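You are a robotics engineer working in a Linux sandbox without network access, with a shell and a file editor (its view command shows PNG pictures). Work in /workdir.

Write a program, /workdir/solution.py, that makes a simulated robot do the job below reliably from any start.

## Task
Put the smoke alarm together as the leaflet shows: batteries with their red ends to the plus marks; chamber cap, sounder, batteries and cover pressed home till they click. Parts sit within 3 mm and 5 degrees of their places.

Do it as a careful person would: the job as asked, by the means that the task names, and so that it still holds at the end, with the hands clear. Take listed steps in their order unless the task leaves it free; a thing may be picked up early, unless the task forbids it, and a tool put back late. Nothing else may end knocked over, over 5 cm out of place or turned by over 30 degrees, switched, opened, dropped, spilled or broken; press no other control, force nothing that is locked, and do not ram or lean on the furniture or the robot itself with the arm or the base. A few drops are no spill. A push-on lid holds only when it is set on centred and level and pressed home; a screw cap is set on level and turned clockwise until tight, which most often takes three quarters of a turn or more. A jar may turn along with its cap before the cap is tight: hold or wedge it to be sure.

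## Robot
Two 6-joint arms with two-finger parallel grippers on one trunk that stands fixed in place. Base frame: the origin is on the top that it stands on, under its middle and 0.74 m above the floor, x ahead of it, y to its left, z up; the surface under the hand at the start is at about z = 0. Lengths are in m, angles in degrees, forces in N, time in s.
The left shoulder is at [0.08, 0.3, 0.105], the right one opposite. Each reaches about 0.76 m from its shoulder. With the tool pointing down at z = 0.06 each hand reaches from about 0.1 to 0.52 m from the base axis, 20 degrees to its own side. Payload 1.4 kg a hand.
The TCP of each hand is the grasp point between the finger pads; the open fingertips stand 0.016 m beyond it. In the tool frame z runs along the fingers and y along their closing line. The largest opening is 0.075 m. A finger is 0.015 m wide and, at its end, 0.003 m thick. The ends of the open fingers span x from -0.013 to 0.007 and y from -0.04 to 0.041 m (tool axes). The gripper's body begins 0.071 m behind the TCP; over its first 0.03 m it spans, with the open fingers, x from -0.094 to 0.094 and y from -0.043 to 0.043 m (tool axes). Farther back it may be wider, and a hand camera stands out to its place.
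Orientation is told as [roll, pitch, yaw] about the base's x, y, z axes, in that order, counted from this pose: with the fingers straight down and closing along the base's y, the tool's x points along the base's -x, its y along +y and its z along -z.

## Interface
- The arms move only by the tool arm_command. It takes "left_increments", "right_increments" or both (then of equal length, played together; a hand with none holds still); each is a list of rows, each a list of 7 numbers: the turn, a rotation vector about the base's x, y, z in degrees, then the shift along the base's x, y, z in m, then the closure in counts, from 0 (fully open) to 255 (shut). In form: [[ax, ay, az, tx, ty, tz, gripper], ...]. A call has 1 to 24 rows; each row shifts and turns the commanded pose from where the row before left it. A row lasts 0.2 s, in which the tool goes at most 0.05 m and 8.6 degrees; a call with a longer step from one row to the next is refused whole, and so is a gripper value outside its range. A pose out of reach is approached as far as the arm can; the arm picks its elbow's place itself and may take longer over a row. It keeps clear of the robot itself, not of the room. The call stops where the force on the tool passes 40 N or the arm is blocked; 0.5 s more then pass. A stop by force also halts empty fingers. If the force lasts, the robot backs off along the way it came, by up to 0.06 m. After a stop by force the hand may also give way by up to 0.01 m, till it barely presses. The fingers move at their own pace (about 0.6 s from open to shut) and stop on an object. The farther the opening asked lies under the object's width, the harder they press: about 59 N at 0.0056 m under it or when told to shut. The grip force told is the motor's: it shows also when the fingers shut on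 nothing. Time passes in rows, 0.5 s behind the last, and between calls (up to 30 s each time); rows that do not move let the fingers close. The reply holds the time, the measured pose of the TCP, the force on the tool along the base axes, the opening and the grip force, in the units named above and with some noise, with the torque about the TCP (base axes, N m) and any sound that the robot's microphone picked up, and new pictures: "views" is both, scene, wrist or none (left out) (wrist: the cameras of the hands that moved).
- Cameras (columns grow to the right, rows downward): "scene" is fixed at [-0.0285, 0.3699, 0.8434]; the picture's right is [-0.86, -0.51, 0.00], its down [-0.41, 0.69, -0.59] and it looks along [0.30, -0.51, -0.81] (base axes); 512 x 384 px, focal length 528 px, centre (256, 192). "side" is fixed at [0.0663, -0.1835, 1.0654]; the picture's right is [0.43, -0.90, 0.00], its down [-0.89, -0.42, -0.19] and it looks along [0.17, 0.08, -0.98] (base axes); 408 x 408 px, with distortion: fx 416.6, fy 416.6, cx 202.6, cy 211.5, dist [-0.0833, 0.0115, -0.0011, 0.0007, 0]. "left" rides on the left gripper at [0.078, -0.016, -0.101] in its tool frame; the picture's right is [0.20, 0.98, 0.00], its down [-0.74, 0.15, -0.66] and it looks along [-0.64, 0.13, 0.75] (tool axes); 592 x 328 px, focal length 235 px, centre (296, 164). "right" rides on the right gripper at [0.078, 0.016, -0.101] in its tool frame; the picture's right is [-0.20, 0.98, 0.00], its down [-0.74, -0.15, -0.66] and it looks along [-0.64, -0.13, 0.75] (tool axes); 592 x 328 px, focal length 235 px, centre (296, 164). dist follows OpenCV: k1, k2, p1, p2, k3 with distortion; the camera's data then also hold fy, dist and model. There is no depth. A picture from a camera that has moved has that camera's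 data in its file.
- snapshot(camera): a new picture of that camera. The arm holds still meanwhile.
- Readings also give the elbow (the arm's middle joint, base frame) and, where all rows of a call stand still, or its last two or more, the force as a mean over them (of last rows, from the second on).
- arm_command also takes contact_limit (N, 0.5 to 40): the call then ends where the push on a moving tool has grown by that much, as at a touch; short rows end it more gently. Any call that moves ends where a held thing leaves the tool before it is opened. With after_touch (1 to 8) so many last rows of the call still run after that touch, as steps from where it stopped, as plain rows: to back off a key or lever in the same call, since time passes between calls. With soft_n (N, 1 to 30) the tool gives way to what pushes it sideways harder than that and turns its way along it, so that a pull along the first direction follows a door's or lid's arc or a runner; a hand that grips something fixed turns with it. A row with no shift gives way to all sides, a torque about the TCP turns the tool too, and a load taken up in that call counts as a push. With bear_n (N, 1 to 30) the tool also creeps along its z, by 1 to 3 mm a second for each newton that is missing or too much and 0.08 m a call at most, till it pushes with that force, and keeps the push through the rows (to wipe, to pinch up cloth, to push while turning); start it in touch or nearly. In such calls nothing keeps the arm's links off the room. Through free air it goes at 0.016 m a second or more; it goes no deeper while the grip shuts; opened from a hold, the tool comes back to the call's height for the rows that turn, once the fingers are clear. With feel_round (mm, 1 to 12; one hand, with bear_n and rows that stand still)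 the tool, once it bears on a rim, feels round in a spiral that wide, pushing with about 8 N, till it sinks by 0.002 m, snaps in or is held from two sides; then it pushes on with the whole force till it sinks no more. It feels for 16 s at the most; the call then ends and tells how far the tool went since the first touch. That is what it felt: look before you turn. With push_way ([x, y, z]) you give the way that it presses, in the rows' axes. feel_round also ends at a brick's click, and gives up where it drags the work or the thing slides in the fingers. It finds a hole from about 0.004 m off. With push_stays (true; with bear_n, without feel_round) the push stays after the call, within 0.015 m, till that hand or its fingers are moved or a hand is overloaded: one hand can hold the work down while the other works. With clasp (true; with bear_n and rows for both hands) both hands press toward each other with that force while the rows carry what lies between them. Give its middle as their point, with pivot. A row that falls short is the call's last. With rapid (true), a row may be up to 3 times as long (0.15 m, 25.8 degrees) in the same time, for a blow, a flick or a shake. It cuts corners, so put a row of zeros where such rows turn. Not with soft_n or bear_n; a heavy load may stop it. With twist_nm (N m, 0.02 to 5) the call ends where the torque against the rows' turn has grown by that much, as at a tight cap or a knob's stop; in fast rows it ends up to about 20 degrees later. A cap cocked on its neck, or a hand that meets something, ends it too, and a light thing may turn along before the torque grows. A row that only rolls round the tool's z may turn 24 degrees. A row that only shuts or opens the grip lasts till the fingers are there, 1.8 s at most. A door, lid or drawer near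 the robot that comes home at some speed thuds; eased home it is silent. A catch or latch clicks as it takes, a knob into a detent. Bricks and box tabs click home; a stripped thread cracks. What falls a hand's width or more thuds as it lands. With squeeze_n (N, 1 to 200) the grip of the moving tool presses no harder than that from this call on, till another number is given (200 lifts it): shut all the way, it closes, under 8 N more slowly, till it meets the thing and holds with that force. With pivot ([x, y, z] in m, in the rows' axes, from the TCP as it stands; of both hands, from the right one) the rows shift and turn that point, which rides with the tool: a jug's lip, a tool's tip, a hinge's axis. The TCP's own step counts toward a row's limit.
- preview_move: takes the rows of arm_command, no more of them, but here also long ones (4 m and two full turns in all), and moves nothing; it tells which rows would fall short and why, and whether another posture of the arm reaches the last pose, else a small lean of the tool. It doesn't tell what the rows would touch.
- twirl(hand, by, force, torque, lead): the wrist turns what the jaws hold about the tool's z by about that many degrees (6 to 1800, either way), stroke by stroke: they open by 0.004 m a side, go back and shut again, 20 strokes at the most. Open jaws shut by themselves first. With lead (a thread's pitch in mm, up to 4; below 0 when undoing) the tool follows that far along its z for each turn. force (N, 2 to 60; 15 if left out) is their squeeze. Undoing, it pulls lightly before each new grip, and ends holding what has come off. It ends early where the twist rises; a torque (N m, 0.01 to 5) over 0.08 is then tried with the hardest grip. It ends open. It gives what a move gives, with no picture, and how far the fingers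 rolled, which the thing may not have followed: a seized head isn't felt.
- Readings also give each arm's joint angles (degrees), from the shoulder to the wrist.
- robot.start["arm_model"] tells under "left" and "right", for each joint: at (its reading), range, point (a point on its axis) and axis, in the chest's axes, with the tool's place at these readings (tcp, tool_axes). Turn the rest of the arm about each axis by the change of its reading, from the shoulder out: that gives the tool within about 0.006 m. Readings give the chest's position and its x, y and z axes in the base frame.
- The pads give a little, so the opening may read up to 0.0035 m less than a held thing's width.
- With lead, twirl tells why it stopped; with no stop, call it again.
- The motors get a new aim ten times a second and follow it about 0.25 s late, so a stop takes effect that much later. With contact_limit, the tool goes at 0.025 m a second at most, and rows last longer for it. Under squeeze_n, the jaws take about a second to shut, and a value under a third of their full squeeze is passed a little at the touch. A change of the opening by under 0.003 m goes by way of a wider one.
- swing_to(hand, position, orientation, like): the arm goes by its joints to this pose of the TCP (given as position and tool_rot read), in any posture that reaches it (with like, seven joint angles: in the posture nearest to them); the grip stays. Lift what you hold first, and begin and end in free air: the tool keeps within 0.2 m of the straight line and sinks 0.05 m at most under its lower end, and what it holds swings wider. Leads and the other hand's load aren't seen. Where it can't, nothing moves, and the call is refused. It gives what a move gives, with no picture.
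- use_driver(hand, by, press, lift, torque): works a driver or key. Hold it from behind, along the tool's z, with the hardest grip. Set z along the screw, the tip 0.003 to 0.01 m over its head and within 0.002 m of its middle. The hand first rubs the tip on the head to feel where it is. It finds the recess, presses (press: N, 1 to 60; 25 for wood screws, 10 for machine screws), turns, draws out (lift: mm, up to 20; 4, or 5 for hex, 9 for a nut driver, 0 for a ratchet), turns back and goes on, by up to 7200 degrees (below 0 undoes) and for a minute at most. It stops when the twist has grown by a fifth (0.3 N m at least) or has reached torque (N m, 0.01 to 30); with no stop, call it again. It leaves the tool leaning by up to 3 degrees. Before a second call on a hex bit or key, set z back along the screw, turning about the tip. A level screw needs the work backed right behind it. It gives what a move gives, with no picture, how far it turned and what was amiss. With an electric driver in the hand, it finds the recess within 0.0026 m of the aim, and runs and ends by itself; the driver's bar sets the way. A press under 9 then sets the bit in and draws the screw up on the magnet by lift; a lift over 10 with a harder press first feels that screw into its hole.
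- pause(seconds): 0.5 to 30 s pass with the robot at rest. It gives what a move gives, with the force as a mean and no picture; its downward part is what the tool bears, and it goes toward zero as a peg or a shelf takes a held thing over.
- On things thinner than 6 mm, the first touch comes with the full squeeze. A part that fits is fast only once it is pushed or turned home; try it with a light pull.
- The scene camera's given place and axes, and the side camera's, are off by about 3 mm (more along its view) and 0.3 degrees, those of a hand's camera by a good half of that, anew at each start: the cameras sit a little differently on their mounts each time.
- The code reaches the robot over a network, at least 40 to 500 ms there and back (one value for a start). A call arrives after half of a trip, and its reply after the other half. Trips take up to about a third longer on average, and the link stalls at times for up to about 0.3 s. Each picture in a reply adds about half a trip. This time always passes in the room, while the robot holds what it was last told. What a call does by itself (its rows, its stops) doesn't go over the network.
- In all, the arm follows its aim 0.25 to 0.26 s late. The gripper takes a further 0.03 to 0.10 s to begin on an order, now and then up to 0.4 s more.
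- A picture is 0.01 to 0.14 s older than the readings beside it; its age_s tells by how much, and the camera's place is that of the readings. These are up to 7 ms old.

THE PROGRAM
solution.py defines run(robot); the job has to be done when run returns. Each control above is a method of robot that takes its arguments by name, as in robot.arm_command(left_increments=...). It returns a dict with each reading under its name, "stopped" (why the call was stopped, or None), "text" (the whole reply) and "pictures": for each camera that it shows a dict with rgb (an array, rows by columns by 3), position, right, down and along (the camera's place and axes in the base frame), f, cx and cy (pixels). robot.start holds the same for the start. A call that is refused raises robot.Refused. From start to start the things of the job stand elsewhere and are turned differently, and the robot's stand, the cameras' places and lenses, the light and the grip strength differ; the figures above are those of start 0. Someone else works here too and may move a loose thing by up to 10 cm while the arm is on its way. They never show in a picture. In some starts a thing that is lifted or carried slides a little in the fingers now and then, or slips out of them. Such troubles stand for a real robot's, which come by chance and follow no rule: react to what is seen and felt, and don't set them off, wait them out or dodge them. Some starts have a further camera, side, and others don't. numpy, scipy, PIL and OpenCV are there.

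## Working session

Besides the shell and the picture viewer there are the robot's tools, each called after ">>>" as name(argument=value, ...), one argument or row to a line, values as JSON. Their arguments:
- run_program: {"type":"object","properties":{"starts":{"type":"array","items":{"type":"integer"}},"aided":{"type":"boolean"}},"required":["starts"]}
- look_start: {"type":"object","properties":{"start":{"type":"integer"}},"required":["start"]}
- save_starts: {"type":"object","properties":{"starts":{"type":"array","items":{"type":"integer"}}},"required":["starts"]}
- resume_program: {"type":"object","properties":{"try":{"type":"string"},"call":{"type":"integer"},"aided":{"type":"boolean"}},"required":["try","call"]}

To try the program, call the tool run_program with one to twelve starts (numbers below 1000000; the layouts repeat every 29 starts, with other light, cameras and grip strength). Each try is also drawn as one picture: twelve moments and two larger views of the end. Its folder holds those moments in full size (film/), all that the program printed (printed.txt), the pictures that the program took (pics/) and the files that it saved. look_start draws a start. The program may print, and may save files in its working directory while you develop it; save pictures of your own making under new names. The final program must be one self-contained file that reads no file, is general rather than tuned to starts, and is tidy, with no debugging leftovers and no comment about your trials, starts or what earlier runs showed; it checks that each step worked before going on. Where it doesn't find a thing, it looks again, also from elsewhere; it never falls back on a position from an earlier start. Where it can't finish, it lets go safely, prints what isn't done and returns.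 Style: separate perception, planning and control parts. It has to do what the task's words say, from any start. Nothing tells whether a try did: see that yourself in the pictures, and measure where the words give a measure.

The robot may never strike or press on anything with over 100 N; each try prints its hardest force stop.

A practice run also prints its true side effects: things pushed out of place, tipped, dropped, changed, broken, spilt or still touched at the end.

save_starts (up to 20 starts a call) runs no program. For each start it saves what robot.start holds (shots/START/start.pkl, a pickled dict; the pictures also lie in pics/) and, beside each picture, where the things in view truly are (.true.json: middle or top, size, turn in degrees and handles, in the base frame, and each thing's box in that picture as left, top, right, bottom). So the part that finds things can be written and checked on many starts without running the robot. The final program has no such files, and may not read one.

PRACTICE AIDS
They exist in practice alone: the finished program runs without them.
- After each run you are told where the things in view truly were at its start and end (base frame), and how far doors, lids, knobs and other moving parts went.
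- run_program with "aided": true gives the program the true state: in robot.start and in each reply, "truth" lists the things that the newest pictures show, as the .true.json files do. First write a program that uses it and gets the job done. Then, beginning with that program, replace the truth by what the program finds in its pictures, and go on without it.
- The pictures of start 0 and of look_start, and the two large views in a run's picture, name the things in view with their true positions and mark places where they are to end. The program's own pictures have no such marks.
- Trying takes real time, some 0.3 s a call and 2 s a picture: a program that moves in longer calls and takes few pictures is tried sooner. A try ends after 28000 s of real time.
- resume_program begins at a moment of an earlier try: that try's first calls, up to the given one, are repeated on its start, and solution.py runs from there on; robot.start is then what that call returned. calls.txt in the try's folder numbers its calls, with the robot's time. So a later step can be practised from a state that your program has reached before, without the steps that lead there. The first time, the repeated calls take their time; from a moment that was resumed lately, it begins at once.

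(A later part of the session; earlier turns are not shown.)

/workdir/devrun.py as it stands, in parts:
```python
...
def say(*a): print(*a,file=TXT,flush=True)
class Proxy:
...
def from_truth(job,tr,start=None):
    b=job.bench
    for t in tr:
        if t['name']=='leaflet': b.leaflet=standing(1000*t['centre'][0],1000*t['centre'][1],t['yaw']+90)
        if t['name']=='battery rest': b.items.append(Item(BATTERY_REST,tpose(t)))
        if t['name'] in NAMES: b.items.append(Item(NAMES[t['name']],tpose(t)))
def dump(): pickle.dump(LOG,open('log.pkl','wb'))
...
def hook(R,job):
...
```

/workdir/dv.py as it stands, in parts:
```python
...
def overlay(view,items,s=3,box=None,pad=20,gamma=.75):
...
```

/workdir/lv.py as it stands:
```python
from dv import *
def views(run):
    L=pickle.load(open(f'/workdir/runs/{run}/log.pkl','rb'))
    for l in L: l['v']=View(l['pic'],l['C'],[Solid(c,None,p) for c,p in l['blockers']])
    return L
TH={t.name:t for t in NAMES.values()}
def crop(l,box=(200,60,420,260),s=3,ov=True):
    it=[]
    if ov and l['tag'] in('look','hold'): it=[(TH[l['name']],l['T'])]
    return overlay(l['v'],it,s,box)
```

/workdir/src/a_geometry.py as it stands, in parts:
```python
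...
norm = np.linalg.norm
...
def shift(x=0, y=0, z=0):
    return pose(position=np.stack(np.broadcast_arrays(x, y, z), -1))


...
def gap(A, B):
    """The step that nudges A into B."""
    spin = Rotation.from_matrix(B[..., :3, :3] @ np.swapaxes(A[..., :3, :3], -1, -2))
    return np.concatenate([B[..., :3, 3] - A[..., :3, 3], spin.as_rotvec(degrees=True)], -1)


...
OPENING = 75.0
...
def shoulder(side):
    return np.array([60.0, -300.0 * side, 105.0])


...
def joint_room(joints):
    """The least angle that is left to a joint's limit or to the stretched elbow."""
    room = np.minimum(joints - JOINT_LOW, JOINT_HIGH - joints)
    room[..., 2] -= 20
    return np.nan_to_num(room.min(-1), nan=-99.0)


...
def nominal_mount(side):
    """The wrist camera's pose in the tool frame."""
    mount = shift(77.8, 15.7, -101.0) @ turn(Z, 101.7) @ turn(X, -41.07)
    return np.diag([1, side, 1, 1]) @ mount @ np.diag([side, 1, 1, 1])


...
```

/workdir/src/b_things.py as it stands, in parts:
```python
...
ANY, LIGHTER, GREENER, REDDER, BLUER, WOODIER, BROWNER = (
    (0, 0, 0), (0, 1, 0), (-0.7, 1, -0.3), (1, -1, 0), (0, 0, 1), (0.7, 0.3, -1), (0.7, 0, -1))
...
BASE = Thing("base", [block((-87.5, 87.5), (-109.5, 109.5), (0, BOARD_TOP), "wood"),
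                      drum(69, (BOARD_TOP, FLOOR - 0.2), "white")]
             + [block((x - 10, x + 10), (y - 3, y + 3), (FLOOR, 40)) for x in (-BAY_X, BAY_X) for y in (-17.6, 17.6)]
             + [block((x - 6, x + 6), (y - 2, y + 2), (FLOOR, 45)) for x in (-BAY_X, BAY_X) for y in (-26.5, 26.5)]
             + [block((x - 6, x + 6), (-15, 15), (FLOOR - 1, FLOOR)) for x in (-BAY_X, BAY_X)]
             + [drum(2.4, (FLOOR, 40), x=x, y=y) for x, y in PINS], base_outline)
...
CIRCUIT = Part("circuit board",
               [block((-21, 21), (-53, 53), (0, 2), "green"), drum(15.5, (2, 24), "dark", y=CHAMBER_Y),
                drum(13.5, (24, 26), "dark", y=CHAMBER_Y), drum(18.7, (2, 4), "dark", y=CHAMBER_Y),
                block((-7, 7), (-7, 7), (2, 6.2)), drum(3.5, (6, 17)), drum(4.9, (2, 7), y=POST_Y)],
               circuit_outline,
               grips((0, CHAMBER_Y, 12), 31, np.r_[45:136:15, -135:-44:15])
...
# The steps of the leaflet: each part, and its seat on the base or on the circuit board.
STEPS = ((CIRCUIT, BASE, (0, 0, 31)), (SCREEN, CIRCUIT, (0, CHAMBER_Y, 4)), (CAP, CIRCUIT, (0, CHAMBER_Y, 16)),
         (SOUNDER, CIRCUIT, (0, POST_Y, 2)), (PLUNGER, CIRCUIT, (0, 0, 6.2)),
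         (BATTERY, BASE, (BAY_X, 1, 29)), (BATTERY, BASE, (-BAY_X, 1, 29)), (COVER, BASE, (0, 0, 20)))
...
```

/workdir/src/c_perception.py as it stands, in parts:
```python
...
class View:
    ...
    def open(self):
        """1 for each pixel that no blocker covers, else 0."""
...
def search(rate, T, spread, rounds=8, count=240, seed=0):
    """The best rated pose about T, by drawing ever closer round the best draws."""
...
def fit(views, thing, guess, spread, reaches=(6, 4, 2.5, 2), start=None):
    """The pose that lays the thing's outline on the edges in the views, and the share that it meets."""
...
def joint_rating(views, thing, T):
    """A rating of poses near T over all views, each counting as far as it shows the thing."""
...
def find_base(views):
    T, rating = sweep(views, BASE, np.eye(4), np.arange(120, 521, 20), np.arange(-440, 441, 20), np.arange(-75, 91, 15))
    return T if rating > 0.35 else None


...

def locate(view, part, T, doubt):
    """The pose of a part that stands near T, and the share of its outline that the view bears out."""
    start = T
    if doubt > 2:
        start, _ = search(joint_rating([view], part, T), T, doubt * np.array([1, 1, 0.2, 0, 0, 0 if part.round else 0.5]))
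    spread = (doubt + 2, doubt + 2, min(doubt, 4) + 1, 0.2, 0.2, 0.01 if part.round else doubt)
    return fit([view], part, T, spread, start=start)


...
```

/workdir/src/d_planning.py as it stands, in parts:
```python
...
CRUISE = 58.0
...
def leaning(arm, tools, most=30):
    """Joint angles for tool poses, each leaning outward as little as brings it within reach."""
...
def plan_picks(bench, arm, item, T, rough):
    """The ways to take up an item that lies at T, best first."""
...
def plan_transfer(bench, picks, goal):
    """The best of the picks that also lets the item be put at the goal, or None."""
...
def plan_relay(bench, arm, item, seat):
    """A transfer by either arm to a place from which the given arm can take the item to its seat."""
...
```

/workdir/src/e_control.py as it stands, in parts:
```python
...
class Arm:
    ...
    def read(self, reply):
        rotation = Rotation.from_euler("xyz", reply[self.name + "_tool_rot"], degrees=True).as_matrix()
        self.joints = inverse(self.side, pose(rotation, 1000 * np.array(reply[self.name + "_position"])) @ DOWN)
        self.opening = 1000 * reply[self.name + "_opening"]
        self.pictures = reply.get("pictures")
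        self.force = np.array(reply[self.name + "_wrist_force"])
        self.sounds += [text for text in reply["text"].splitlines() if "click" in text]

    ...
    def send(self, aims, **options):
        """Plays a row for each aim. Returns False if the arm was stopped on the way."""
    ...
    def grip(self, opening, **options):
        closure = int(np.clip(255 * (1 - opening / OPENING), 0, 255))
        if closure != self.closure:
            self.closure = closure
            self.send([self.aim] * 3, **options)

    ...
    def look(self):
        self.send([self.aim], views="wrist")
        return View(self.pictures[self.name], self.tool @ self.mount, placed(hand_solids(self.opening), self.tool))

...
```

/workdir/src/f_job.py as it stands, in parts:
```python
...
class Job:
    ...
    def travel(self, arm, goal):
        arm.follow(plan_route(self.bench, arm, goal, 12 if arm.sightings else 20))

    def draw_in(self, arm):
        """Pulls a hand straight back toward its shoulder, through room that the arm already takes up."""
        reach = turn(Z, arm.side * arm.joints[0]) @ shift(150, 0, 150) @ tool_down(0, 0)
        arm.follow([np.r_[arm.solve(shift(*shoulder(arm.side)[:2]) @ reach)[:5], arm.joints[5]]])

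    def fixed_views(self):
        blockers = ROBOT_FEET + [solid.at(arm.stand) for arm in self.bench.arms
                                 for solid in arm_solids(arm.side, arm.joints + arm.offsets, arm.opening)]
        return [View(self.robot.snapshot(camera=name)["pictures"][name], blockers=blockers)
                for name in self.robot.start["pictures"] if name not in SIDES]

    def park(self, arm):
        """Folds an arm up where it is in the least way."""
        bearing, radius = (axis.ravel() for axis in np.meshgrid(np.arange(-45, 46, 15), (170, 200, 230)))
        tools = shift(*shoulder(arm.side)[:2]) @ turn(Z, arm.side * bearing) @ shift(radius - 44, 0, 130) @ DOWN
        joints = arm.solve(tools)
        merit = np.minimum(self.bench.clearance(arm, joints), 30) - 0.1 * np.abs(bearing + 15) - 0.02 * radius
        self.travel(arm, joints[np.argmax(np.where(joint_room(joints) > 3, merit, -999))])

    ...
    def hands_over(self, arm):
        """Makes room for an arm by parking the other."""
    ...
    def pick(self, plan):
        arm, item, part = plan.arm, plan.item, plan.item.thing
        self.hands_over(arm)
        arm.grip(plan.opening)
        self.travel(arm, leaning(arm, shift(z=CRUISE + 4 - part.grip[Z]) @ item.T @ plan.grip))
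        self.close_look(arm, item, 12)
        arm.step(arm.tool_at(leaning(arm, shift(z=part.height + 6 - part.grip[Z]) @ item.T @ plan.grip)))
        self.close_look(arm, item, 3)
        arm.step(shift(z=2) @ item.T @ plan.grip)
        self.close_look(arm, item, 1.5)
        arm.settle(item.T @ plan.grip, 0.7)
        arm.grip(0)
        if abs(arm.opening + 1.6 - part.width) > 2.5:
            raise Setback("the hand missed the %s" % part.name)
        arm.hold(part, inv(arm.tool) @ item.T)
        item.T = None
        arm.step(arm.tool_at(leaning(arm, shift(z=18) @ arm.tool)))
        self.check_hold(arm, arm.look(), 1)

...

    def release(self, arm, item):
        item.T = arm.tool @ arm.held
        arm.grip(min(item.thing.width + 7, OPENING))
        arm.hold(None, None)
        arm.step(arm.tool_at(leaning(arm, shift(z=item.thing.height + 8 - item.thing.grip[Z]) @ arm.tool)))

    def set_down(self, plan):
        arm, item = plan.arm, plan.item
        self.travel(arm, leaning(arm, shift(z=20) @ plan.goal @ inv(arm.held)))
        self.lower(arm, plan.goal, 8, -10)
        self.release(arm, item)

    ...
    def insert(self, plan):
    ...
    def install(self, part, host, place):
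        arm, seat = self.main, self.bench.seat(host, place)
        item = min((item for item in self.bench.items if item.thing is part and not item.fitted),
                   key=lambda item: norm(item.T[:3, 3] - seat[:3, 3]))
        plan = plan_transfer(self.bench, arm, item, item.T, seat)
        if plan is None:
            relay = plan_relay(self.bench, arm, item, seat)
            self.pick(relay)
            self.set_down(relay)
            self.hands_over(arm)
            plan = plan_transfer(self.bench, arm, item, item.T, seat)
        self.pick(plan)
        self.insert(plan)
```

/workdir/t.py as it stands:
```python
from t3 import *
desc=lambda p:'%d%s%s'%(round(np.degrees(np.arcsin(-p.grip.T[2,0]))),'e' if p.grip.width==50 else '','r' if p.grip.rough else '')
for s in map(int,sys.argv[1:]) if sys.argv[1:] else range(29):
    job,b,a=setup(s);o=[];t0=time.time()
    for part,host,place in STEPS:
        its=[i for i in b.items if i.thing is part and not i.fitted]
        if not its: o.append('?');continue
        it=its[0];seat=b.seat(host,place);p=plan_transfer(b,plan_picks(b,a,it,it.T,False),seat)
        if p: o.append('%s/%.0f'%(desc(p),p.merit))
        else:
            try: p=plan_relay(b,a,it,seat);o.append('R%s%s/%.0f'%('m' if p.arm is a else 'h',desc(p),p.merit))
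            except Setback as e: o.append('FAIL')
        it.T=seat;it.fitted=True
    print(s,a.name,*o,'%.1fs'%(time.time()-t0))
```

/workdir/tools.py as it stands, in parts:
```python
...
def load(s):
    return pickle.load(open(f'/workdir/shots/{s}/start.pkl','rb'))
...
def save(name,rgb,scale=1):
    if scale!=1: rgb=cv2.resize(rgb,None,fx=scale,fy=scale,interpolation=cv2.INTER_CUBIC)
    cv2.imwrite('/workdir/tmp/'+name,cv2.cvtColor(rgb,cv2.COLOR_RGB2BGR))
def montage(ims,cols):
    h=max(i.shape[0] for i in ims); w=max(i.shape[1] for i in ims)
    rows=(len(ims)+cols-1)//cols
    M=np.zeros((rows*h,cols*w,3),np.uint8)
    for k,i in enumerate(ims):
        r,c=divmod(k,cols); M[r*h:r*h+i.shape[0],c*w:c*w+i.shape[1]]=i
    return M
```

```bash
cd /workdir
python3 - <<'E'
p='src/a_geometry.py';s=open(p).read()
s=s.replace('room[..., 2] -= 20','room[..., 2] -= 28');open(p,'w').write(s)
p='src/e_control.py';s=open(p).read()
s=s.replace('''if "click" in text]''','''if text.startswith("heard")]''')
s=s.replace('''        self.send([self.aim], views="wrist")
''','''        for _ in range(4):
            before = self.joints
            self.send([self.aim], views="wrist")
            if np.abs(self.joints - before).max() < 0.4:
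                break
''')
open(p,'w').write(s)
p='src/c_perception.py';s=open(p).read()
a=s.index('def locate(view')
s=s[:a]+'''def fit_in_depth(view, thing, guess, spread, start, depths):
    """The best of fits that begin nearer to and farther from the camera."""
    ray = (start[:3, 3] - view.eye) / norm(start[:3, 3] - view.eye)
    return max((fit([view], thing, guess, spread, (5, 3, 2, 2), shift(*ray * depth) @ start) for depth in depths),
               key=lambda result: result[1])


def locate(view, part, T, doubt):
    """The pose of a part that stands near T, and the share of its outline that the view bears out."""
    start = T
    if doubt > 2:
        start, _ = search(joint_rating([view], part, T), T, doubt * np.array([1, 1, 0.3, 0, 0, 0 if part.round else 0.5]))
    spread = (doubt + 2, doubt + 2, min(doubt, 6) + 1, 0.5, 0.5, 0.01 if part.round else doubt)
    return fit_in_depth(view, part, T, spread, start, (0, -5, 5, -10, 10) if doubt > 2 else (0,))


def locate_held(view, part, T):
    """The same for a part in the fingers, with the view and the poses in the tool's frame."""
    return fit([view], part, T, (1.5, 1.5, 0.5, 0.3, 1, 0.01 if part.round else 1.5))
'''
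open(p,'w').write(s)
p='src/f_job.py';s=open(p).read()
s=s.replace('''        arm, item, part = plan.arm, plan.item, plan.item.thing
        self.hands_over(arm)
        arm.grip(plan.opening)
        self.travel(arm, leaning(arm, shift(z=CRUISE + 4 - part.grip[Z]) @ item.T @ plan.grip))''','''        arm, item, part, grip = plan.arm, plan.item, plan.item.thing, plan.grip
        item.T = plan.start
        self.hands_over(arm)
        arm.grip(plan.opening)
        self.travel(arm, leaning(arm, shift(z=CRUISE + 4 - grip.tips[Z]) @ item.T @ grip.T))''')
s=s.replace('part.height + 6 - part.grip[Z]) @ item.T @ plan.grip','part.height + 6 - grip.tips[Z]) @ item.T @ grip.T').replace('item.T @ plan.grip','item.T @ grip.T')
s=s.replace('arm.opening + 1.6 - part.width','arm.opening + 1.6 - grip.width')
s=s.replace('''    def release(self, arm, item):
''','''    def release(self, plan):
        arm, item = plan.arm, plan.item
''').replace('min(item.thing.width + 7, OPENING)','min(plan.grip.width + 7, OPENING)').replace('item.thing.grip[Z]','plan.grip.tips[Z]').replace('self.release(arm, item)','self.release(plan)')
a=s.index('        plan = plan_transfer(self.bench, arm, item, item.T, seat)')
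s=s[:a]+'''        plan = plan_transfer(self.bench, plan_picks(self.bench, arm, item, item.T, False), seat)
        if plan is None:
            relay = plan_relay(self.bench, arm, item, seat)
            self.pick(relay)
            self.set_down(relay)
            self.hands_over(arm)
            plan = plan_transfer(self.bench, plan_picks(self.bench, arm, item, item.T, False), seat)
        self.pick(plan)
        self.insert(plan)
'''
open(p,'w').write(s)
p='src/b_things.py';s=open(p).read()
s=s.replace('(CIRCUIT, BASE, (0, 0, 31))','(CIRCUIT, BASE, (0, 0, 30.5))');open(p,'w').write(s)
E
cat >> devrun.py <<'E'
import b_things,io
THINGS={k:v for k,v in vars(b_things).items() if isinstance(v,Thing)}
def checkpoint(job,R,extra=None):
    class P(pickle.Pickler):
        def persistent_id(s,o):
            if o is R: return 'R'
            if isinstance(o,Thing): return next((k for k,v in THINGS.items() if v is o),None)
    for a in job.bench.arms: a.pictures=None
    P(open(f'state_{R.n}.pkl','wb')).dump((job,extra));say('checkpoint',R.n)
def restore(path,R):
    class U(pickle.Unpickler):
        def persistent_load(s,k): return R if k=='R' else THINGS[k]
    R.n=int(path.split('_')[-1][:-4]);return U(open('/workdir/runs/'+path,'rb')).load()
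E
cat > solution.py <<'E'
import sys; sys.path.insert(0,'/workdir')
from devrun import *
import traceback
RESUME=None
def run(robot):
    R=Proxy(robot)
    try:
        if RESUME: job,k0=restore(RESUME,R);b=job.bench;hook(R,job)
        else:
            job=Job(R);from_truth(job,robot.start['truth']);b=job.bench;hook(R,job);k0=0
            for a in b.arms: job.draw_in(a)
            V=job.fixed_views();b.base=find_base(V)
            a=job.main=min(b.arms,key=lambda a:norm(shoulder(a.side)-b.base[:3,3]))
            job.hands_over(a);say(a.name,'cal',a.errors,gap(nominal_mount(a.side),a.mount),R.n)
        for k,st in list(enumerate(STEPS))[k0:]:
            checkpoint(job,R,k);say('=====',st[0].name);job.install(*st)
        job.park(job.working)
    except Exception: say(traceback.format_exc())
    finally: dump()
E
```

```text
(no output)
```

>>> run_program(
  starts=[4,10],
  aided=true,
)

```text
start 4: the program ran to its end; ended at 92 s after 57 calls; force stops 0; side effects: none; picture: runs/017_start4/film.png
truly, at the start (base frame, m): circuit board middle [0.48, 0.015, 0.013], turned 166.0 degrees; insect screen middle [0.144, -0.084, 0.005], turned -27.0 degrees; red test plunger middle [0.457, -0.073, 0.022], turned 55.0 degrees; chamber cap middle [0.343, 0.083, 0.006], turned -125.0 degrees; sounder middle [0.328, 0.151, 0.008], turned -165.0 degrees; blue battery middle [0.282, -0.044, 0.007], turned 102.0 degrees; blue battery middle [0.126, -0.156, 0.007], turned 21.0 degrees; alarm cover middle [0.379, -0.525, 0.027], turned -91.0 degrees; battery rest middle [0.265, -0.375, 0.006], turned -90.0 degrees; leaflet middle [0.618, -0.268, 0.133], turned -90.0 degrees
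truly, at the end (base frame, m): circuit board middle [0.32, -0.189, 0.043], turned -91.0 degrees; insect screen middle [0.1, -0.039, 0.005], turned -31.0 degrees; red test plunger middle [0.457, -0.073, 0.022], turned 55.0 degrees; chamber cap middle [0.343, 0.083, 0.006], turned -125.0 degrees; sounder middle [0.328, 0.151, 0.008], turned -165.0 degrees; blue battery middle [0.282, -0.044, 0.007], turned 102.0 degrees; blue battery middle [0.126, -0.156, 0.007], turned 21.0 degrees; alarm cover middle [0.379, -0.525, 0.027], turned -91.0 degrees; battery rest middle [0.265, -0.375, 0.006], turned -90.0 degrees

start 10: the program ran to its end; ended at 462 s after 323 calls; force stops 0; side effects: none; picture: runs/017_start10/film.png
truly, at the start (base frame, m): circuit board middle [0.218, 0.448, 0.013], turned 26.0 degrees; insect screen middle [0.279, 0.357, 0.005], turned 91.0 degrees; red test plunger middle [0.44, 0.423, 0.022], turned 62.0 degrees; chamber cap middle [0.416, 0.351, 0.006], turned -22.0 degrees; sounder middle [0.435, 0.262, 0.008], turned 80.0 degrees; blue battery middle [0.176, 0.334, 0.007], turned 135.0 degrees; blue battery middle [0.136, 0.03, 0.007], turned -4.0 degrees; alarm cover middle [0.318, -0.146, 0.027], turned 178.0 degrees; leaflet middle [0.577, 0.119, 0.133], turned -93.0 degrees; battery rest middle [0.265, 0.025, 0.006], turned -90.0 degrees; white pizza box lid flap middle [0.21, -0.682, 0.002], turned to 0.0 degrees (shut 90.0, open 0.0)
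truly, at the end (base frame, m): circuit board middle [0.327, 0.209, 0.043], turned -80.0 degrees; insect screen middle [0.332, 0.177, 0.043], turned -7.0 degrees; red test plunger middle [0.323, 0.209, 0.059], turned -21.0 degrees; chamber cap middle [0.332, 0.177, 0.054], turned -95.0 degrees; sounder middle [0.321, 0.24, 0.041], turned 85.0 degrees; blue battery middle [0.364, 0.21, 0.037], turned -91.0 degrees; blue battery middle [0.276, 0.21, 0.037], turned -90.0 degrees; alarm cover middle [0.32, 0.21, 0.049], turned -151.0 degrees; battery rest middle [0.265, 0.025, 0.006], turned -90.0 degrees; leaflet middle [0.577, 0.119, 0.133], turned -93.0 degrees; white pizza box lid flap middle [0.21, -0.682, 0.002], turned to 0.0 degrees (shut 90.0, open 0.0)
truly, parts that move: white pizza box lid flap turns from 90 (shut) to 0 (open) degrees: 0 at the start, 0 to 0 on the way, 0 at the end
```

```bash
cd /workdir; grep -v '^ *File\|\^\^' runs/017_start4/dev.txt | cut -c1-150 | tail -32; cut -c1-130 runs/017_start10/dev.txt
```

```text
===== circuit board
17 look circuit board [ 5.58  1.03  4.56  0.74 -0.23 -0.35] 0.84 
19 look circuit board [ 2.02 -1.5   0.47 -0.18  0.1  -0.24] 0.83 
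21 look circuit board [-0.55 -0.52 -0.44  0.19 -0.01 -0.11] 0.88 
30  hold [ 0.02 -1.59 -0.68  0.01 -0.08 -0.91] 0.76 at [-22.48  -7.79  36.54] open 29.1
33  bearings [-0.91  0.88  0.58 -0.39 -0.15  0.36]
33  hold [1.87 0.   0.29 0.06 1.98 1.08] 0.73 at [-20.61  -7.79  36.83] open 29.1
35  bearings [-0.37  0.21 -0.27  0.06  0.01  0.02]
35  hold [1.98 0.02 0.25 0.02 2.13 0.98] 0.70 at [-20.5   -7.78  36.79] open 29.1
42    lower [ 0.08  0.16 -0.08] [-0.73 -0.07  6.21] F [0.8 0.4 1. ]
43    lower [ 0.19  0.08 -0.  ] [-1.02  0.15  4.6 ] F [ 2.6 -0.5  3. ]
44    lower [ 0.29  0.09 -0.19] [-0.8  -0.28  4.27] F [ 1.  -0.2  3.5]
45    lower [0.09 0.07 0.08] [-1.16  0.35  3.94] F [-0.1 -0.8  5. ]
46  bearings [ 0.3  -0.75 -0.07  0.11 -0.02 -0.28]
46  hold [ 1.6  -0.07  0.07  0.09  1.53  1.06] 0.68 at [-20.88  -7.87  36.62] open 29.1
47    press 4 [ 0.18  0.23 -0.22] [-0.95 -0.37  2.83] F [-2.1 -1.7  3.4]
49  bearings [ 0.24  0.04  0.24 -0.09 -0.03  0.02]
49  hold [ 1.04 -0.29  0.04  0.12  0.69  1.06] 0.69 at [-21.43  -8.08  36.59] open 29.1
49    seated [ 0.09  0.2  -0.2 ] [-0.7  -0.59  2.92] F [-1.2 -0.3  0.9]
52  bearings [ 0.67  0.25 -0.11 -0.18  0.09  0.16]
52 look circuit board [-0.23 -0.74  1.29 -0.    0.15 -0.73] 0.81 true [-4.5  1.8 43. ] yaw -91.0 tilt 0
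checkpoint 52
===== insect screen
55 look insect screen [ 4.11 -0.57  0.89 -0.04  0.17 -0.  ] 0.95 
57 look insect screen [0. 0. 0. 0. 0. 0.] 0.00 
Traceback (most recent call last):
a_geometry.Setback: the insect screen is not where it was

   ! 3 snapshot None ['taken']
   ! 4 snapshot None ['taken']
left cal [ 0.13 -0.71 -0.34  4.71  0.47 -1.2  15.14  4.25 -6.59  0.6  -0.13] [-1.61 -0.44  2.49  0.02  0.06  0.06] 14
checkpoint 14
===== circuit board
17 look circuit board [-1.73  8.23  4.06  0.97 -0.16 -0.76] 0.96 
19 look circuit board [ 0.05  0.33 -0.06  0.36  0.05  0.04] 0.97 
21 look circuit board [ 0.64 -0.32  0.05  0.12  0.02 -0.36] 0.94 
27  hold [-0.61  0.8  -0.81 -0.12 -0.27 -0.48] 0.87 at [26.45 23.   28.3 ] open 28.7
29  bearings [-0.36  0.27  0.45  0.31  0.05  0.22]
29  hold [-0.08 -0.    0.2   0.    0.23 -0.02] 0.87 at [26.36 23.   28.49] open 28.7
31  bearings [-0.41 -0.03 -0.23  0.03 -0.15 -0.03]
31  hold [-0.08 -0.02  0.08  0.02  0.14 -0.  ] 0.86 at [26.37 22.98 28.38] open 28.7
33    lower [-0.13  0.27 -0.13] [-0.55  0.33  6.08] F [0.6 0.3 2.5]
34    lower [-0.05  0.2  -0.03] [-0.21  0.39  2.82] F [-0.7 -0.7  1.3]
35    lower [-0.05  0.21 -0.33] [-0.34 -0.72  0.7 ] F [ 1.5 -1.1  3.1]
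36    lower [-0.12  0.13 -0.13] [-0.16  0.09  0.54] F [ 0.3 -0.2  4.8]
37    lower [ 0.02  0.13 -0.23] [-0.26 -0.19  0.34] F [ 2.4 -0.7  6.5]
38  bearings [-0.33 -0.15  0.58 -0.02  0.11 -0.07]
38  hold [-0.14  0.04  0.24  0.02  0.31 -0.  ] 0.83 at [26.31 23.04 28.54] open 28.7
39    press 4 [-0.01  0.24 -0.3 ] [-0.51 -0.26  0.82] F [ 0.7 -0.4  6.7]
41  bearings [ 0.11  0.07 -0.47  0.01 -0.03 -0.02]
41  hold [-0.15  0.05  0.25  0.01  0.29 -0.  ] 0.82 at [26.3  23.05 28.55] open 28.7
41    seated [ 0.01  0.21 -0.32] [-0.57 -0.37  0.95] F [ 0.5 -1.9  2.6]
44  bearings [ 0.49 -0.7  -0.91 -0.24  0.   -0.13]
44 look circuit board [-0.34 -0.11  0.57 -0.12  0.22 -0.32] 0.83 true [ 2.5 -5.8 43. ] yaw -90.0 tilt 0
checkpoint 44
===== insect screen
47 look insect screen [-2.72  6.55  2.3   0.28 -0.02 -0.  ] 0.89 
49 look insect screen [ 0.67  0.53  0.11  0.24 -0.08 -0.  ] 0.88 
51 look insect screen [ 0.51 -0.8  -0.29  0.36 -0.13 -0.  ] 0.85 
56  hold [-0.45  0.48 -0.71  0.01 -0.47 -0.  ] 0.95 at [ 2.81  0.5  17.5 ] open 36.7
58  bearings [0.51 1.14 0.52 0.05 0.07 0.26]
58  hold [ 0.43 -0.03 -0.43  0.02  0.49 -0.  ] 0.49 at [ 3.24  0.47 17.07] open 36.7
60  bearings [-0.56  0.18  0.42 -0.07 -0.06  0.02]
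60  hold [ 0.37 -0.06 -0.4   0.03  0.56  0.  ] 0.56 at [ 3.18  0.44 17.1 ] open 36.7
66    lower [0.18 0.09 0.17] [ 0.62 -0.6  18.48] F [-0.6  0.2  1. ]
67    lower [0.26 0.02 0.17] [-1.15  0.35 13.05] F [ 1.4 -1.1  1.2]
68    lower [ 0.17 -0.04 -0.02] [ 0.71  0.12 10.23] F [-1.3  0.9  0.8]
69    lower [ 0.1   0.03 -0.12] [-0.35  0.4   6.82] F [-0.1 -0.2  1.4]
70    lower [ 0.03 -0.18 -0.12] [ 0.46 -0.19  4.45] F [-0.3 -0.5  1.4]
71    lower [ 0.03 -0.18 -0.12] [0.67 0.1  3.25] F [-0.2  0.6  4.5]
72    lower [ 0.03 -0.18 -0.22] [ 0.11 -0.56  2.94] F [ 0.6 -0.4  5. ]
73    lower [ 0.03 -0.18 -0.12] [0.48 0.1  2.94] F [1.1 0.4 5.7]
74  bearings [-0.55 -0.65  0.58  0.15 -0.08 -0.02]
74  hold [ 0.37 -0.21 -0.34  0.01  0.2  -0.  ] 0.36 at [ 3.19  0.3  17.16] open 36.7
75    press 4 [ 0.18 -0.27  0.05] [ 0.13 -0.03  3.33] F [-1.   1.2  5.1]
77  bearings [ 0.04 -0.26 -0.93  0.01  0.02 -0.11]
77  hold [ 0.36 -0.23 -0.38  0.02  0.07 -0.  ] 0.38 at [ 3.18  0.28 17.12] open 36.7
77    seated [ 0.2  -0.25 -0.16] [-0.04 -0.48  3.6 ] F [ 1.2 -0.4  2.4]
80  bearings [ 0.3  -0.62 -0.56 -0.08  0.01 -0.07]
80 look insect screen [0. 0. 0. 0. 0. 0.] 0.00 true [  1.6 -37.8  42. ] yaw -17.0 tilt 0
checkpoint 80
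===== chamber cap
83 look chamber cap [-2.8   6.17  3.13 -0.   -0.04 -0.  ] 0.97 
85 look chamber cap [ 0.65  0.46  0.25  0.06 -0.01 -0.  ] 0.98 
87 look chamber cap [ 0.11  0.67 -0.59 -0.06 -0.02  0.  ] 0.92 
96  hold [-0.36  0.54 -1.05  0.02 -1.28  0.  ] 0.83 at [ 2.92  0.9  20.37] open 35.5
98  bearings [ 0.73  1.47 -0.11  0.05  0.08  0.41]
98  hold [-0.41 -0.08 -0.11 -0.01 -0.11 -0.  ] 0.52 at [ 2.51  0.82 20.26] open 35.5
100  bearings [-0.45 -0.81  0.22  0.14 -0.03 -0.12]
100  hold [-0.65 -0.01  0.06 -0.    0.03 -0.  ] 0.52 at [ 2.27  0.9  20.43] open 35.5
108    lower [-0.1   0.01  0.34] [-0.09 -0.38  4.83] F [ 0.6 -0.7  1.7]
109    lower [-0.11 -0.22  0.34] [ 0.24 -0.15  1.26] F [ 0.7 -0.1  1.2]
110    lower [-0.11 -0.22  0.44] [ 0.66 -0.05 -0.73] F [ 0.9 -0.3  4.7]
111    lower [-0.21 -0.15 -0.16] [ 0.21 -1.11 -0.65] F [ 1.3 -0.9  5.9]
112    lower [-0.12 -0.2  -0.06] [ 0.33 -0.88 -0.84] F [ 1.1 -0.7  6.8]
113  bearings [-0.02  0.41  0.99 -0.1  -0.03  0.06]
113  hold [-0.6  -0.77 -0.14  0.02 -0.06  0.  ] 0.42 at [ 2.31  0.14 20.23] open 35.5
114    press 4 [-0.31 -0.17 -0.01] [ 0.37  0.02 -0.45] F [ 0.2 -0.2  7.6]
115    press 8 [-0.31 -0.18 -0.11] [ 0.02 -0.82 -0.87] F [ 0.6 -1.3  9.8]
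   ! 116 arm_command None ['heard: snap']
116    press 12 [-0.23 -0.23 -0.01] [ 0.83 -0.12 -2.25] F [-2.4  0.2 12. ]
118  bearings [ 0.09  0.04 -0.34  0.04  0.02 -0.07]
118  hold [-0.64 -1.16 -0.29  0.02 -0.09  0.  ] 0.38 at [ 2.28 -0.26 20.08] open 35.5
118    seated [-0.14 -0.34 -0.18] [ 0.66 -0.31 -0.83] F [ 0.8 -0.3  3.1]
121  bearings [ 0.8  -0.78 -0.95 -0.06 -0.1  -0.02]
121 look chamber cap [ 0.56 -0.47 -0.75  0.29 -0.32 -0.  ] 0.42 true [  1.6 -36.8  53. ] yaw -106.0 tilt 0
checkpoint 121
===== sounder
124 look sounder [-0.7   6.36  1.83 -0.04 -0.14 -0.  ] 0.99 
126 look sounder [ 0.51  0.34  0.34  0.1  -0.16  0.  ] 1.00 
128 look sounder [-0.12  0.04  0.01  0.08 -0.2   0.  ] 0.87 
135  hold [-1.42 -0.08 -0.38 -0.02 -0.37  0.  ] 1.00 at [ 3.76  0.4  19.44] open 29.0
137  bearings [-1.09  0.8   0.66 -0.27  0.48  0.1 ]
137  hold [ 0.13 -0.02 -0.1   0.    0.18  0.  ] 0.96 at [ 3.89  0.38 19.34] open 29.0
139  bearings [-0.05 -0.09 -0.05  0.05  0.   -0.  ]
139  hold [ 0.11 -0.   -0.13 -0.02  0.09  0.  ] 0.95 at [ 3.87  0.4  19.31] open 29.0
145    lower [-0.06  0.2  -0.14] [ 0.25 -0.48  3.03] F [-0.3  1.6  1.1]
   ! 146 arm_command None ['heard: snap']
146    lower [-0.1  -0.31 -0.13] [0.34 0.19 0.77] F [ 2.1 -0.1  1. ]
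147    lower [-0.07 -0.21 -0.23] [ 0.42 -0.08  0.3 ] F [-2.   0.7  2.2]
148    lower [-0.04 -0.12 -0.13] [ 0.09 -0.06 -0.07] F [-0.8  1.7  7. ]
149  bearings [ 0.1  -0.03  0.92 -0.07 -0.15  0.02]
149  hold [-0.09  0.03  0.18  0.    0.17 -0.  ] 0.96 at [ 3.67  0.43 19.62] open 29.0
150    press 4 [-0.06 -0.07 -0.11] [-0.02 -0.09  0.71] F [-3.4  2.   5.7]
151    press 8 [-0.14  0.05 -0.02] [0.02 0.62 0.14] F [-2.7  1.4  8.6]
152    press 12 [-0.12  0.15 -0.22] [-0.18 -0.22 -0.23] F [-3.2  1.8 12.7]
153    press 16 [-0.01  0.12 -0.1 ] [-0.46 -0.25 -0.43] F [ 0.8  0.1 18.9]
154    press 20 [-0.09 -0.17 -0.11] [-0.56  0.1  -0.73] F [ 0.2  0.7 21.4]
155    press 24 [ 0.13  0.7  -0.1 ] [-1.32  0.01 -3.34] F [-2.5  1.  22.8]
157  bearings [-0.12 -0.15 -0.23 -0.05  0.15  0.08]
157  hold [-0.15  0.05  0.22 -0.   -0.05  0.  ] 0.98 at [ 3.61  0.45 19.66] open 29.0
157    seated [-0.09  0.18 -0.03] [ 0.16 -0.07  0.82] F [-0.8  0.9  4.1]
160  bearings [-0.2   0.22 -1.14  0.13 -0.04 -0.17]
160 look sounder [ 0.3  -0.01  0.73 -0.01  0.1  -0.  ] 0.93 true [ 2.4 27.2 40. ] yaw 74.0 tilt 0
checkpoint 160
===== plunger
163 look plunger [-3.96  9.29  1.42  0.37  0.08 -0.  ] 1.00 
165 look plunger [ 0.31 -0.16  0.56  0.09 -0.16 -0.  ] 1.00 
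167 look plunger [ 0.8  -1.44  0.45  0.27  0.07  0.  ] 1.00 
174  hold [ 0.32  0.78 -0.04  0.01  0.28  0.  ] 1.00 at [ 3.27  0.62 37.79] open 14.5
176  bearings [ 0.13  0.57  0.29  0.28 -0.48 -0.04]
176  hold [ 0.16 -0.09  0.22  0.01 -1.17  0.  ] 1.00 at [ 3.43  0.53 38.01] open 14.5
178  bearings [-0.27  0.05  0.5  -0.02 -0.09  0.03]
178  hold [ 0.09 -0.03 -0.06 -0.05  0.2   0.  ] 0.96 at [ 3.37  0.59 37.74] open 14.5
183    lower [-0.03  0.11 -0.19] [0.96 0.2  7.93] F [ 0.  -0.5  1.3]
184    lower [ 0.1   0.04 -0.39] [-0.69 -0.58  3.3 ] F [ 1.2  0.  -1.2]
185    lower [ 0.01  0.01 -0.09] [ 0.33  0.11 -0.11] F [-1.  -0.6  0.6]
186    lower [-0.02  0.1  -0.09] [ 0.14 -0.75 -2.  ] F [-0.4  1.   3.9]
187    lower [-0.19 -0.37  0.03] [ 0.42 -0.47 -1.75] F [ 2.7 -0.6  4.5]
188    lower [-0.19 -0.37 -0.07] [ 0.25 -0.66 -2.46] F [-1.2  0.1  4.5]
189    lower [0.01 0.   0.01] [ 0.48  0.13 -2.41] F [-2.5  0.7  3.6]
190    lower [-0.06 -0.12 -0.18] [ 0.3  -0.77 -2.07] F [ 0.5 -0.2  6.7]
191  bearings [-0.   -0.63  0.69  0.12  0.36 -0.13]
191  hold [ 0.05  0.04 -0.1  -0.02  0.27  0.  ] 0.96 at [ 3.32  0.66 37.7 ] open 14.5
192    press 4 [-0.1   0.09 -0.11] [ 0.49 -0.49 -1.23] F [ 2.  -1.9  5. ]
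194  bearings [-0.47 -0.96 -0.41 -0.08  0.   -0.23]
194  hold [ 0.08 -0.01 -0.1  -0.01  0.29  0.  ] 1.00 at [ 3.35  0.62 37.69] open 14.5
194    seated [-0.06  0.02 -0.35] [ 0.09 -1.3  -1.43] F [ 0.2 -0.5  2.5]
197  bearings [ 0.61 -0.43 -0.87 -0.09 -0.11 -0.01]
197 look plunger [-0.29 -0.15  0.25  0.32 -0.42 -0.  ] 1.00 true [ 1.5 -5.8 58. ] yaw -31.0 tilt 0
checkpoint 197
===== battery
200 look battery [-3.48  4.07  5.63 -0.03 -0.03  0.09] 0.97 
202 look battery [ 0.54  0.92 -1.13 -0.05 -0.05 -0.32] 0.97 
204 look battery [ 0.38  0.38 -0.33 -0.    0.   -0.15] 0.96 
208  hold [ 0.42 -0.05  0.04  0.01 -0.02  0.39] 0.94 at [ 2.71 -0.76 17.88] open 49.2
211    lower [-0.12  0.05  0.01] [-0.16 -0.16  5.87] F [ 0.5 -1.   3.7]
212    lower [-0.19 -0.03 -0.09] [ 0.55 -1.12  5.54] F [-0.5 -0.5  5.8]
217 look battery [-2.66 -0.05  1.31 -0.06  0.06  0.65] 0.97 
219 look battery [ 0.64  0.91 -0.34 -0.03  0.03 -0.04] 0.96 
221 look battery [ 0.21  0.3  -0.35 -0.   -0.   -0.07] 0.94 
226  hold [-0.28  0.29 -0.39  0.   -0.31 -0.22] 0.94 at [ 2.79  0.6  17.01] open 13.0
228  bearings [-0.12  1.66 -0.23 -0.05  0.36  0.28]
228  hold [-0.09 -0.08 -0.28 -0.    0.16  0.2 ] 0.85 at [ 2.7   0.52 16.73] open 13.0
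230  bearings [-0.25 -0.11 -0.12 -0.01 -0.02 -0.03]
230  hold [-0.03  0.09 -0.2   0.    0.05 -0.14] 0.82 at [ 2.76  0.69 16.8 ] open 13.0
234    lower [ 0.2  -0.07 -0.11] [ 1.52  0.14 10.  ] F [ 1.4 -1.   0.3]
235    lower [ 0.4  -0.16 -0.33] [0.41 0.43 8.41] F [ 2.2 -0.5  1.8]
236    lower [ 0.2  -0.07 -0.01] [0.51 1.8  6.8 ] F [-0.5 -0.6  3.7]
237    lower [ 0.3  -0.16 -0.32] [0.43 0.41 6.28] F [1.3 0.  5.1]
238    lower [ 0.2  -0.17 -0.01] [0.58 1.33 5.58] F [-4.4  1.4  4. ]
239    lower [ 0.2  -0.16 -0.21] [0.41 0.66 5.46] F [-1.   0.2  4.5]
240    lower [ 0.3  -0.16 -0.32] [0.35 0.13 5.58] F [-0.1  0.7  5. ]
241  bearings [ 0.04  0.53  1.44  0.18 -0.18  0.04]
241  hold [-0.09  0.02 -0.13  0.    0.08  0.05] 0.82 at [ 2.7   0.61 16.88] open 13.0
242    press 4 [ 0.47  0.16 -0.08] [0.53 1.54 6.77] F [-2.5  1.3  3. ]
243    press 8 [ 0.37 -0.04 -0.27] [0.37 0.68 4.18] F [ 0.4 -0.8  6.2]
   ! 244 arm_command None ['heard: snap']
244    press 12 [ 0.27  0.15 -0.06] [0.02 1.05 0.91] F [-2.3  1.5 10. ]
246  bearings [-0.14 -0.72 -0.46 -0.03  0.01 -0.19]
246  hold [-0.94 -0.06  0.15 -0.    0.37  0.31] 0.72 at [ 1.85  0.53 17.15] open 13.0
246    seated [ 0.64  0.17 -0.37] [0.21 0.74 2.25] F [0.6 0.7 2.9]
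249  bearings [ 0.1  -1.2  -1.04 -0.13 -0.01 -0.16]
249 look battery [ 0.12  0.27  2.39  0.36  0.   -0.38] 0.93 true [46.5 -4.7 37. ] yaw -91.0 tilt 4
checkpoint 249
===== battery
253 look battery [-6.4   3.89  4.18  0.01  0.09 -0.8 ] 0.99 
255 look battery [-0.13 -0.3  -1.19  0.01  0.16 -0.25] 0.94 
257 look battery [-0.16 -0.52 -0.7   0.01  0.13 -0.05] 0.97 
263  hold [-0.47  0.03 -0.29  0.    0.18  0.12] 0.97 at [ 1.86  0.53 18.43] open 13.2
265  bearings [-0.21  0.31  0.94  0.13 -0.3   0.11]
265  hold [ 0.11 -0.03 -0.23 -0.    0.18 -0.13] 0.91 at [ 1.97  0.5  18.2 ] open 13.2
267  bearings [-0.    0.11  0.11  0.03 -0.07 -0.03]
267  hold [ 0.05 -0.06 -0.22 -0.    0.27 -0.07] 0.94 at [ 1.91  0.47 18.21] open 13.2
273    lower [-0.04 -0.01 -0.12] [ 0.02 -0.77 11.4 ] F [ 1.1 -0.5  0.2]
274    lower [0.05 0.19 0.17] [0.27 0.13 8.58] F [ 0.3 -1.2  2.5]
275    lower [-0.04 -0.02  0.08] [ 0.18 -0.46  8.  ] F [ 1.3 -1.7  3.5]
276    lower [-0.04  0.08  0.18] [ 0.25 -0.18  6.83] F [-2.4  0.1  3.3]
277    lower [-0.04 -0.01  0.08] [ 0.39 -0.27  6.7 ] F [-0.3  0.   5.7]
278    lower [-0.04 -0.02  0.18] [ 0.5  -0.17  6.11] F [-1.   0.6  5.8]
279  bearings [-0.28  0.39  0.49  0.07  0.07  0.12]
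279  hold [-0.27  0.11  0.02  0.    0.49 -0.22] 0.85 at [ 1.58  0.64 18.45] open 13.2
280    press 4 [ 0.12  0.36 -0.01] [-0.43 -0.68  5.56] F [ 0.1 -0.4  5.5]
   ! 281 arm_command None ['heard: snap']
281    press 8 [-0.19  0.26  0.11] [-0.21 -0.02  2.67] F [ 0.5 -2.1  5.5]
283  bearings [-0.12 -0.08 -0.3  -0.01  0.04  0.04]
283  hold [-0.31 -0.04  0.01 -0.    0.46  0.21] 0.70 at [ 1.55  0.49 18.44] open 13.2
283    seated [0.   0.2  0.13] [0.   0.26 2.51] F [-1.  -0.8  1.7]
286  bearings [ 0.47 -0.39 -0.6  -0.07 -0.03 -0.07]
286 look battery [ 0.01  0.08  2.63  0.26  0.   -0.51] 0.93 true [-41.5  -5.   37. ] yaw -90.0 tilt 3
checkpoint 286
===== cover
289 look cover [-4.82  2.16  4.72 -1.4   0.34  0.  ] 0.94 
291 look cover [ 0.59 -0.01  0.81 -0.34 -0.07  0.  ] 0.74 
293 look cover [ 2.02  0.91 -0.18 -0.18 -0.09  0.  ] 0.68 
298  hold [ 0.68  0.35 -0.21 -0.01 -0.06  0.  ] 0.74 at [17.45  0.2  55.09] open 52.8
300  bearings [-0.05 -0.15 -0.44  0.03  0.11  0.17]
300  hold [ 0.13 -0.03 -0.02  0.03  0.14 -0.  ] 0.64 at [17.57  0.17 55.07] open 52.8
302  bearings [ 1.58  3.27  0.47 -0.49  0.49 -0.19]
302  hold [ 0.06  0.   -0.04  0.02  0.08 -0.  ] 0.62 at [17.5   0.21 55.06] open 52.8
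309    lower [ 0.16 -0.18 -0.26] [ 0.72  0.01 11.98] F [ 2.5 -0.5  0.2]
310    lower [ 0.12 -0.31 -0.32] [ 1.   -0.5   9.84] F [2.3 0.  0.9]
311    lower [ 0.33 -0.08 -0.26] [0.98 0.6  6.12] F [-1.1  1.9  2.3]
312    lower [ 0.33 -0.28 -0.49] [1.1  0.22 6.47] F [2.3 1.  2.4]
313    lower [ 0.35 -0.29 -0.09] [1.01 1.02 5.96] F [0.3 1.5 4.1]
314  bearings [-1.63 -2.32 -0.54  0.29 -0.56 -0.03]
314  hold [-0.09 -0.01  0.01  0.06 -0.11 -0.  ] 0.70 at [17.36  0.19 55.11] open 52.8
315    press 4 [ 0.02  0.13 -0.33] [ 0.03 -0.52  4.48] F [-3.6  1.2  1.5]
316    press 8 [ 0.06  0.05 -0.2 ] [-0.19  0.31  4.37] F [ 1.1 -0.3  6.7]
   ! 317 arm_command None ['heard: snap']
317    press 12 [ 0.29  0.07 -0.27] [-1.56  0.8   2.67] F [-1.6  0.  12.3]
319  bearings [ 0.68  0.65 -0.14 -0.15  0.04  0.19]
319  hold [-0.89  0.07  0.28 -0.07 -1.1   0.  ] 0.73 at [16.55  0.28 55.37] open 52.8
319    seated [ 0.   -0.07 -0.24] [-0.16  0.56  3.89] F [-0.4  0.9  2.4]
322  bearings [-0.5  -0.5  -0.63  0.03 -0.01 -0.03]
322 look cover [ 0.26 -0.39  3.9  -0.77 -0.74 -0.  ] 0.72 true [ 2.5 -4.8 49. ] yaw -151.0 tilt 0
```

```bash
cd /workdir; rm -f tmp/a.png; python3 -c "
from lv import *
L=views('017_start10')
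S=[l for l in L if l['tag']=='bearings' and l['n'] in(197,230,241,249,267,279,286,300)]
ims=[]
for l in S:
    im=overlay(l['v'],[],2,(130,0,460,210));cv2.putText(im,str(l['n']),(5,25),0,1,(255,255,0),2);ims.append(im)
save('a.png',montage(ims,2))"
```

```text
(no output)
```

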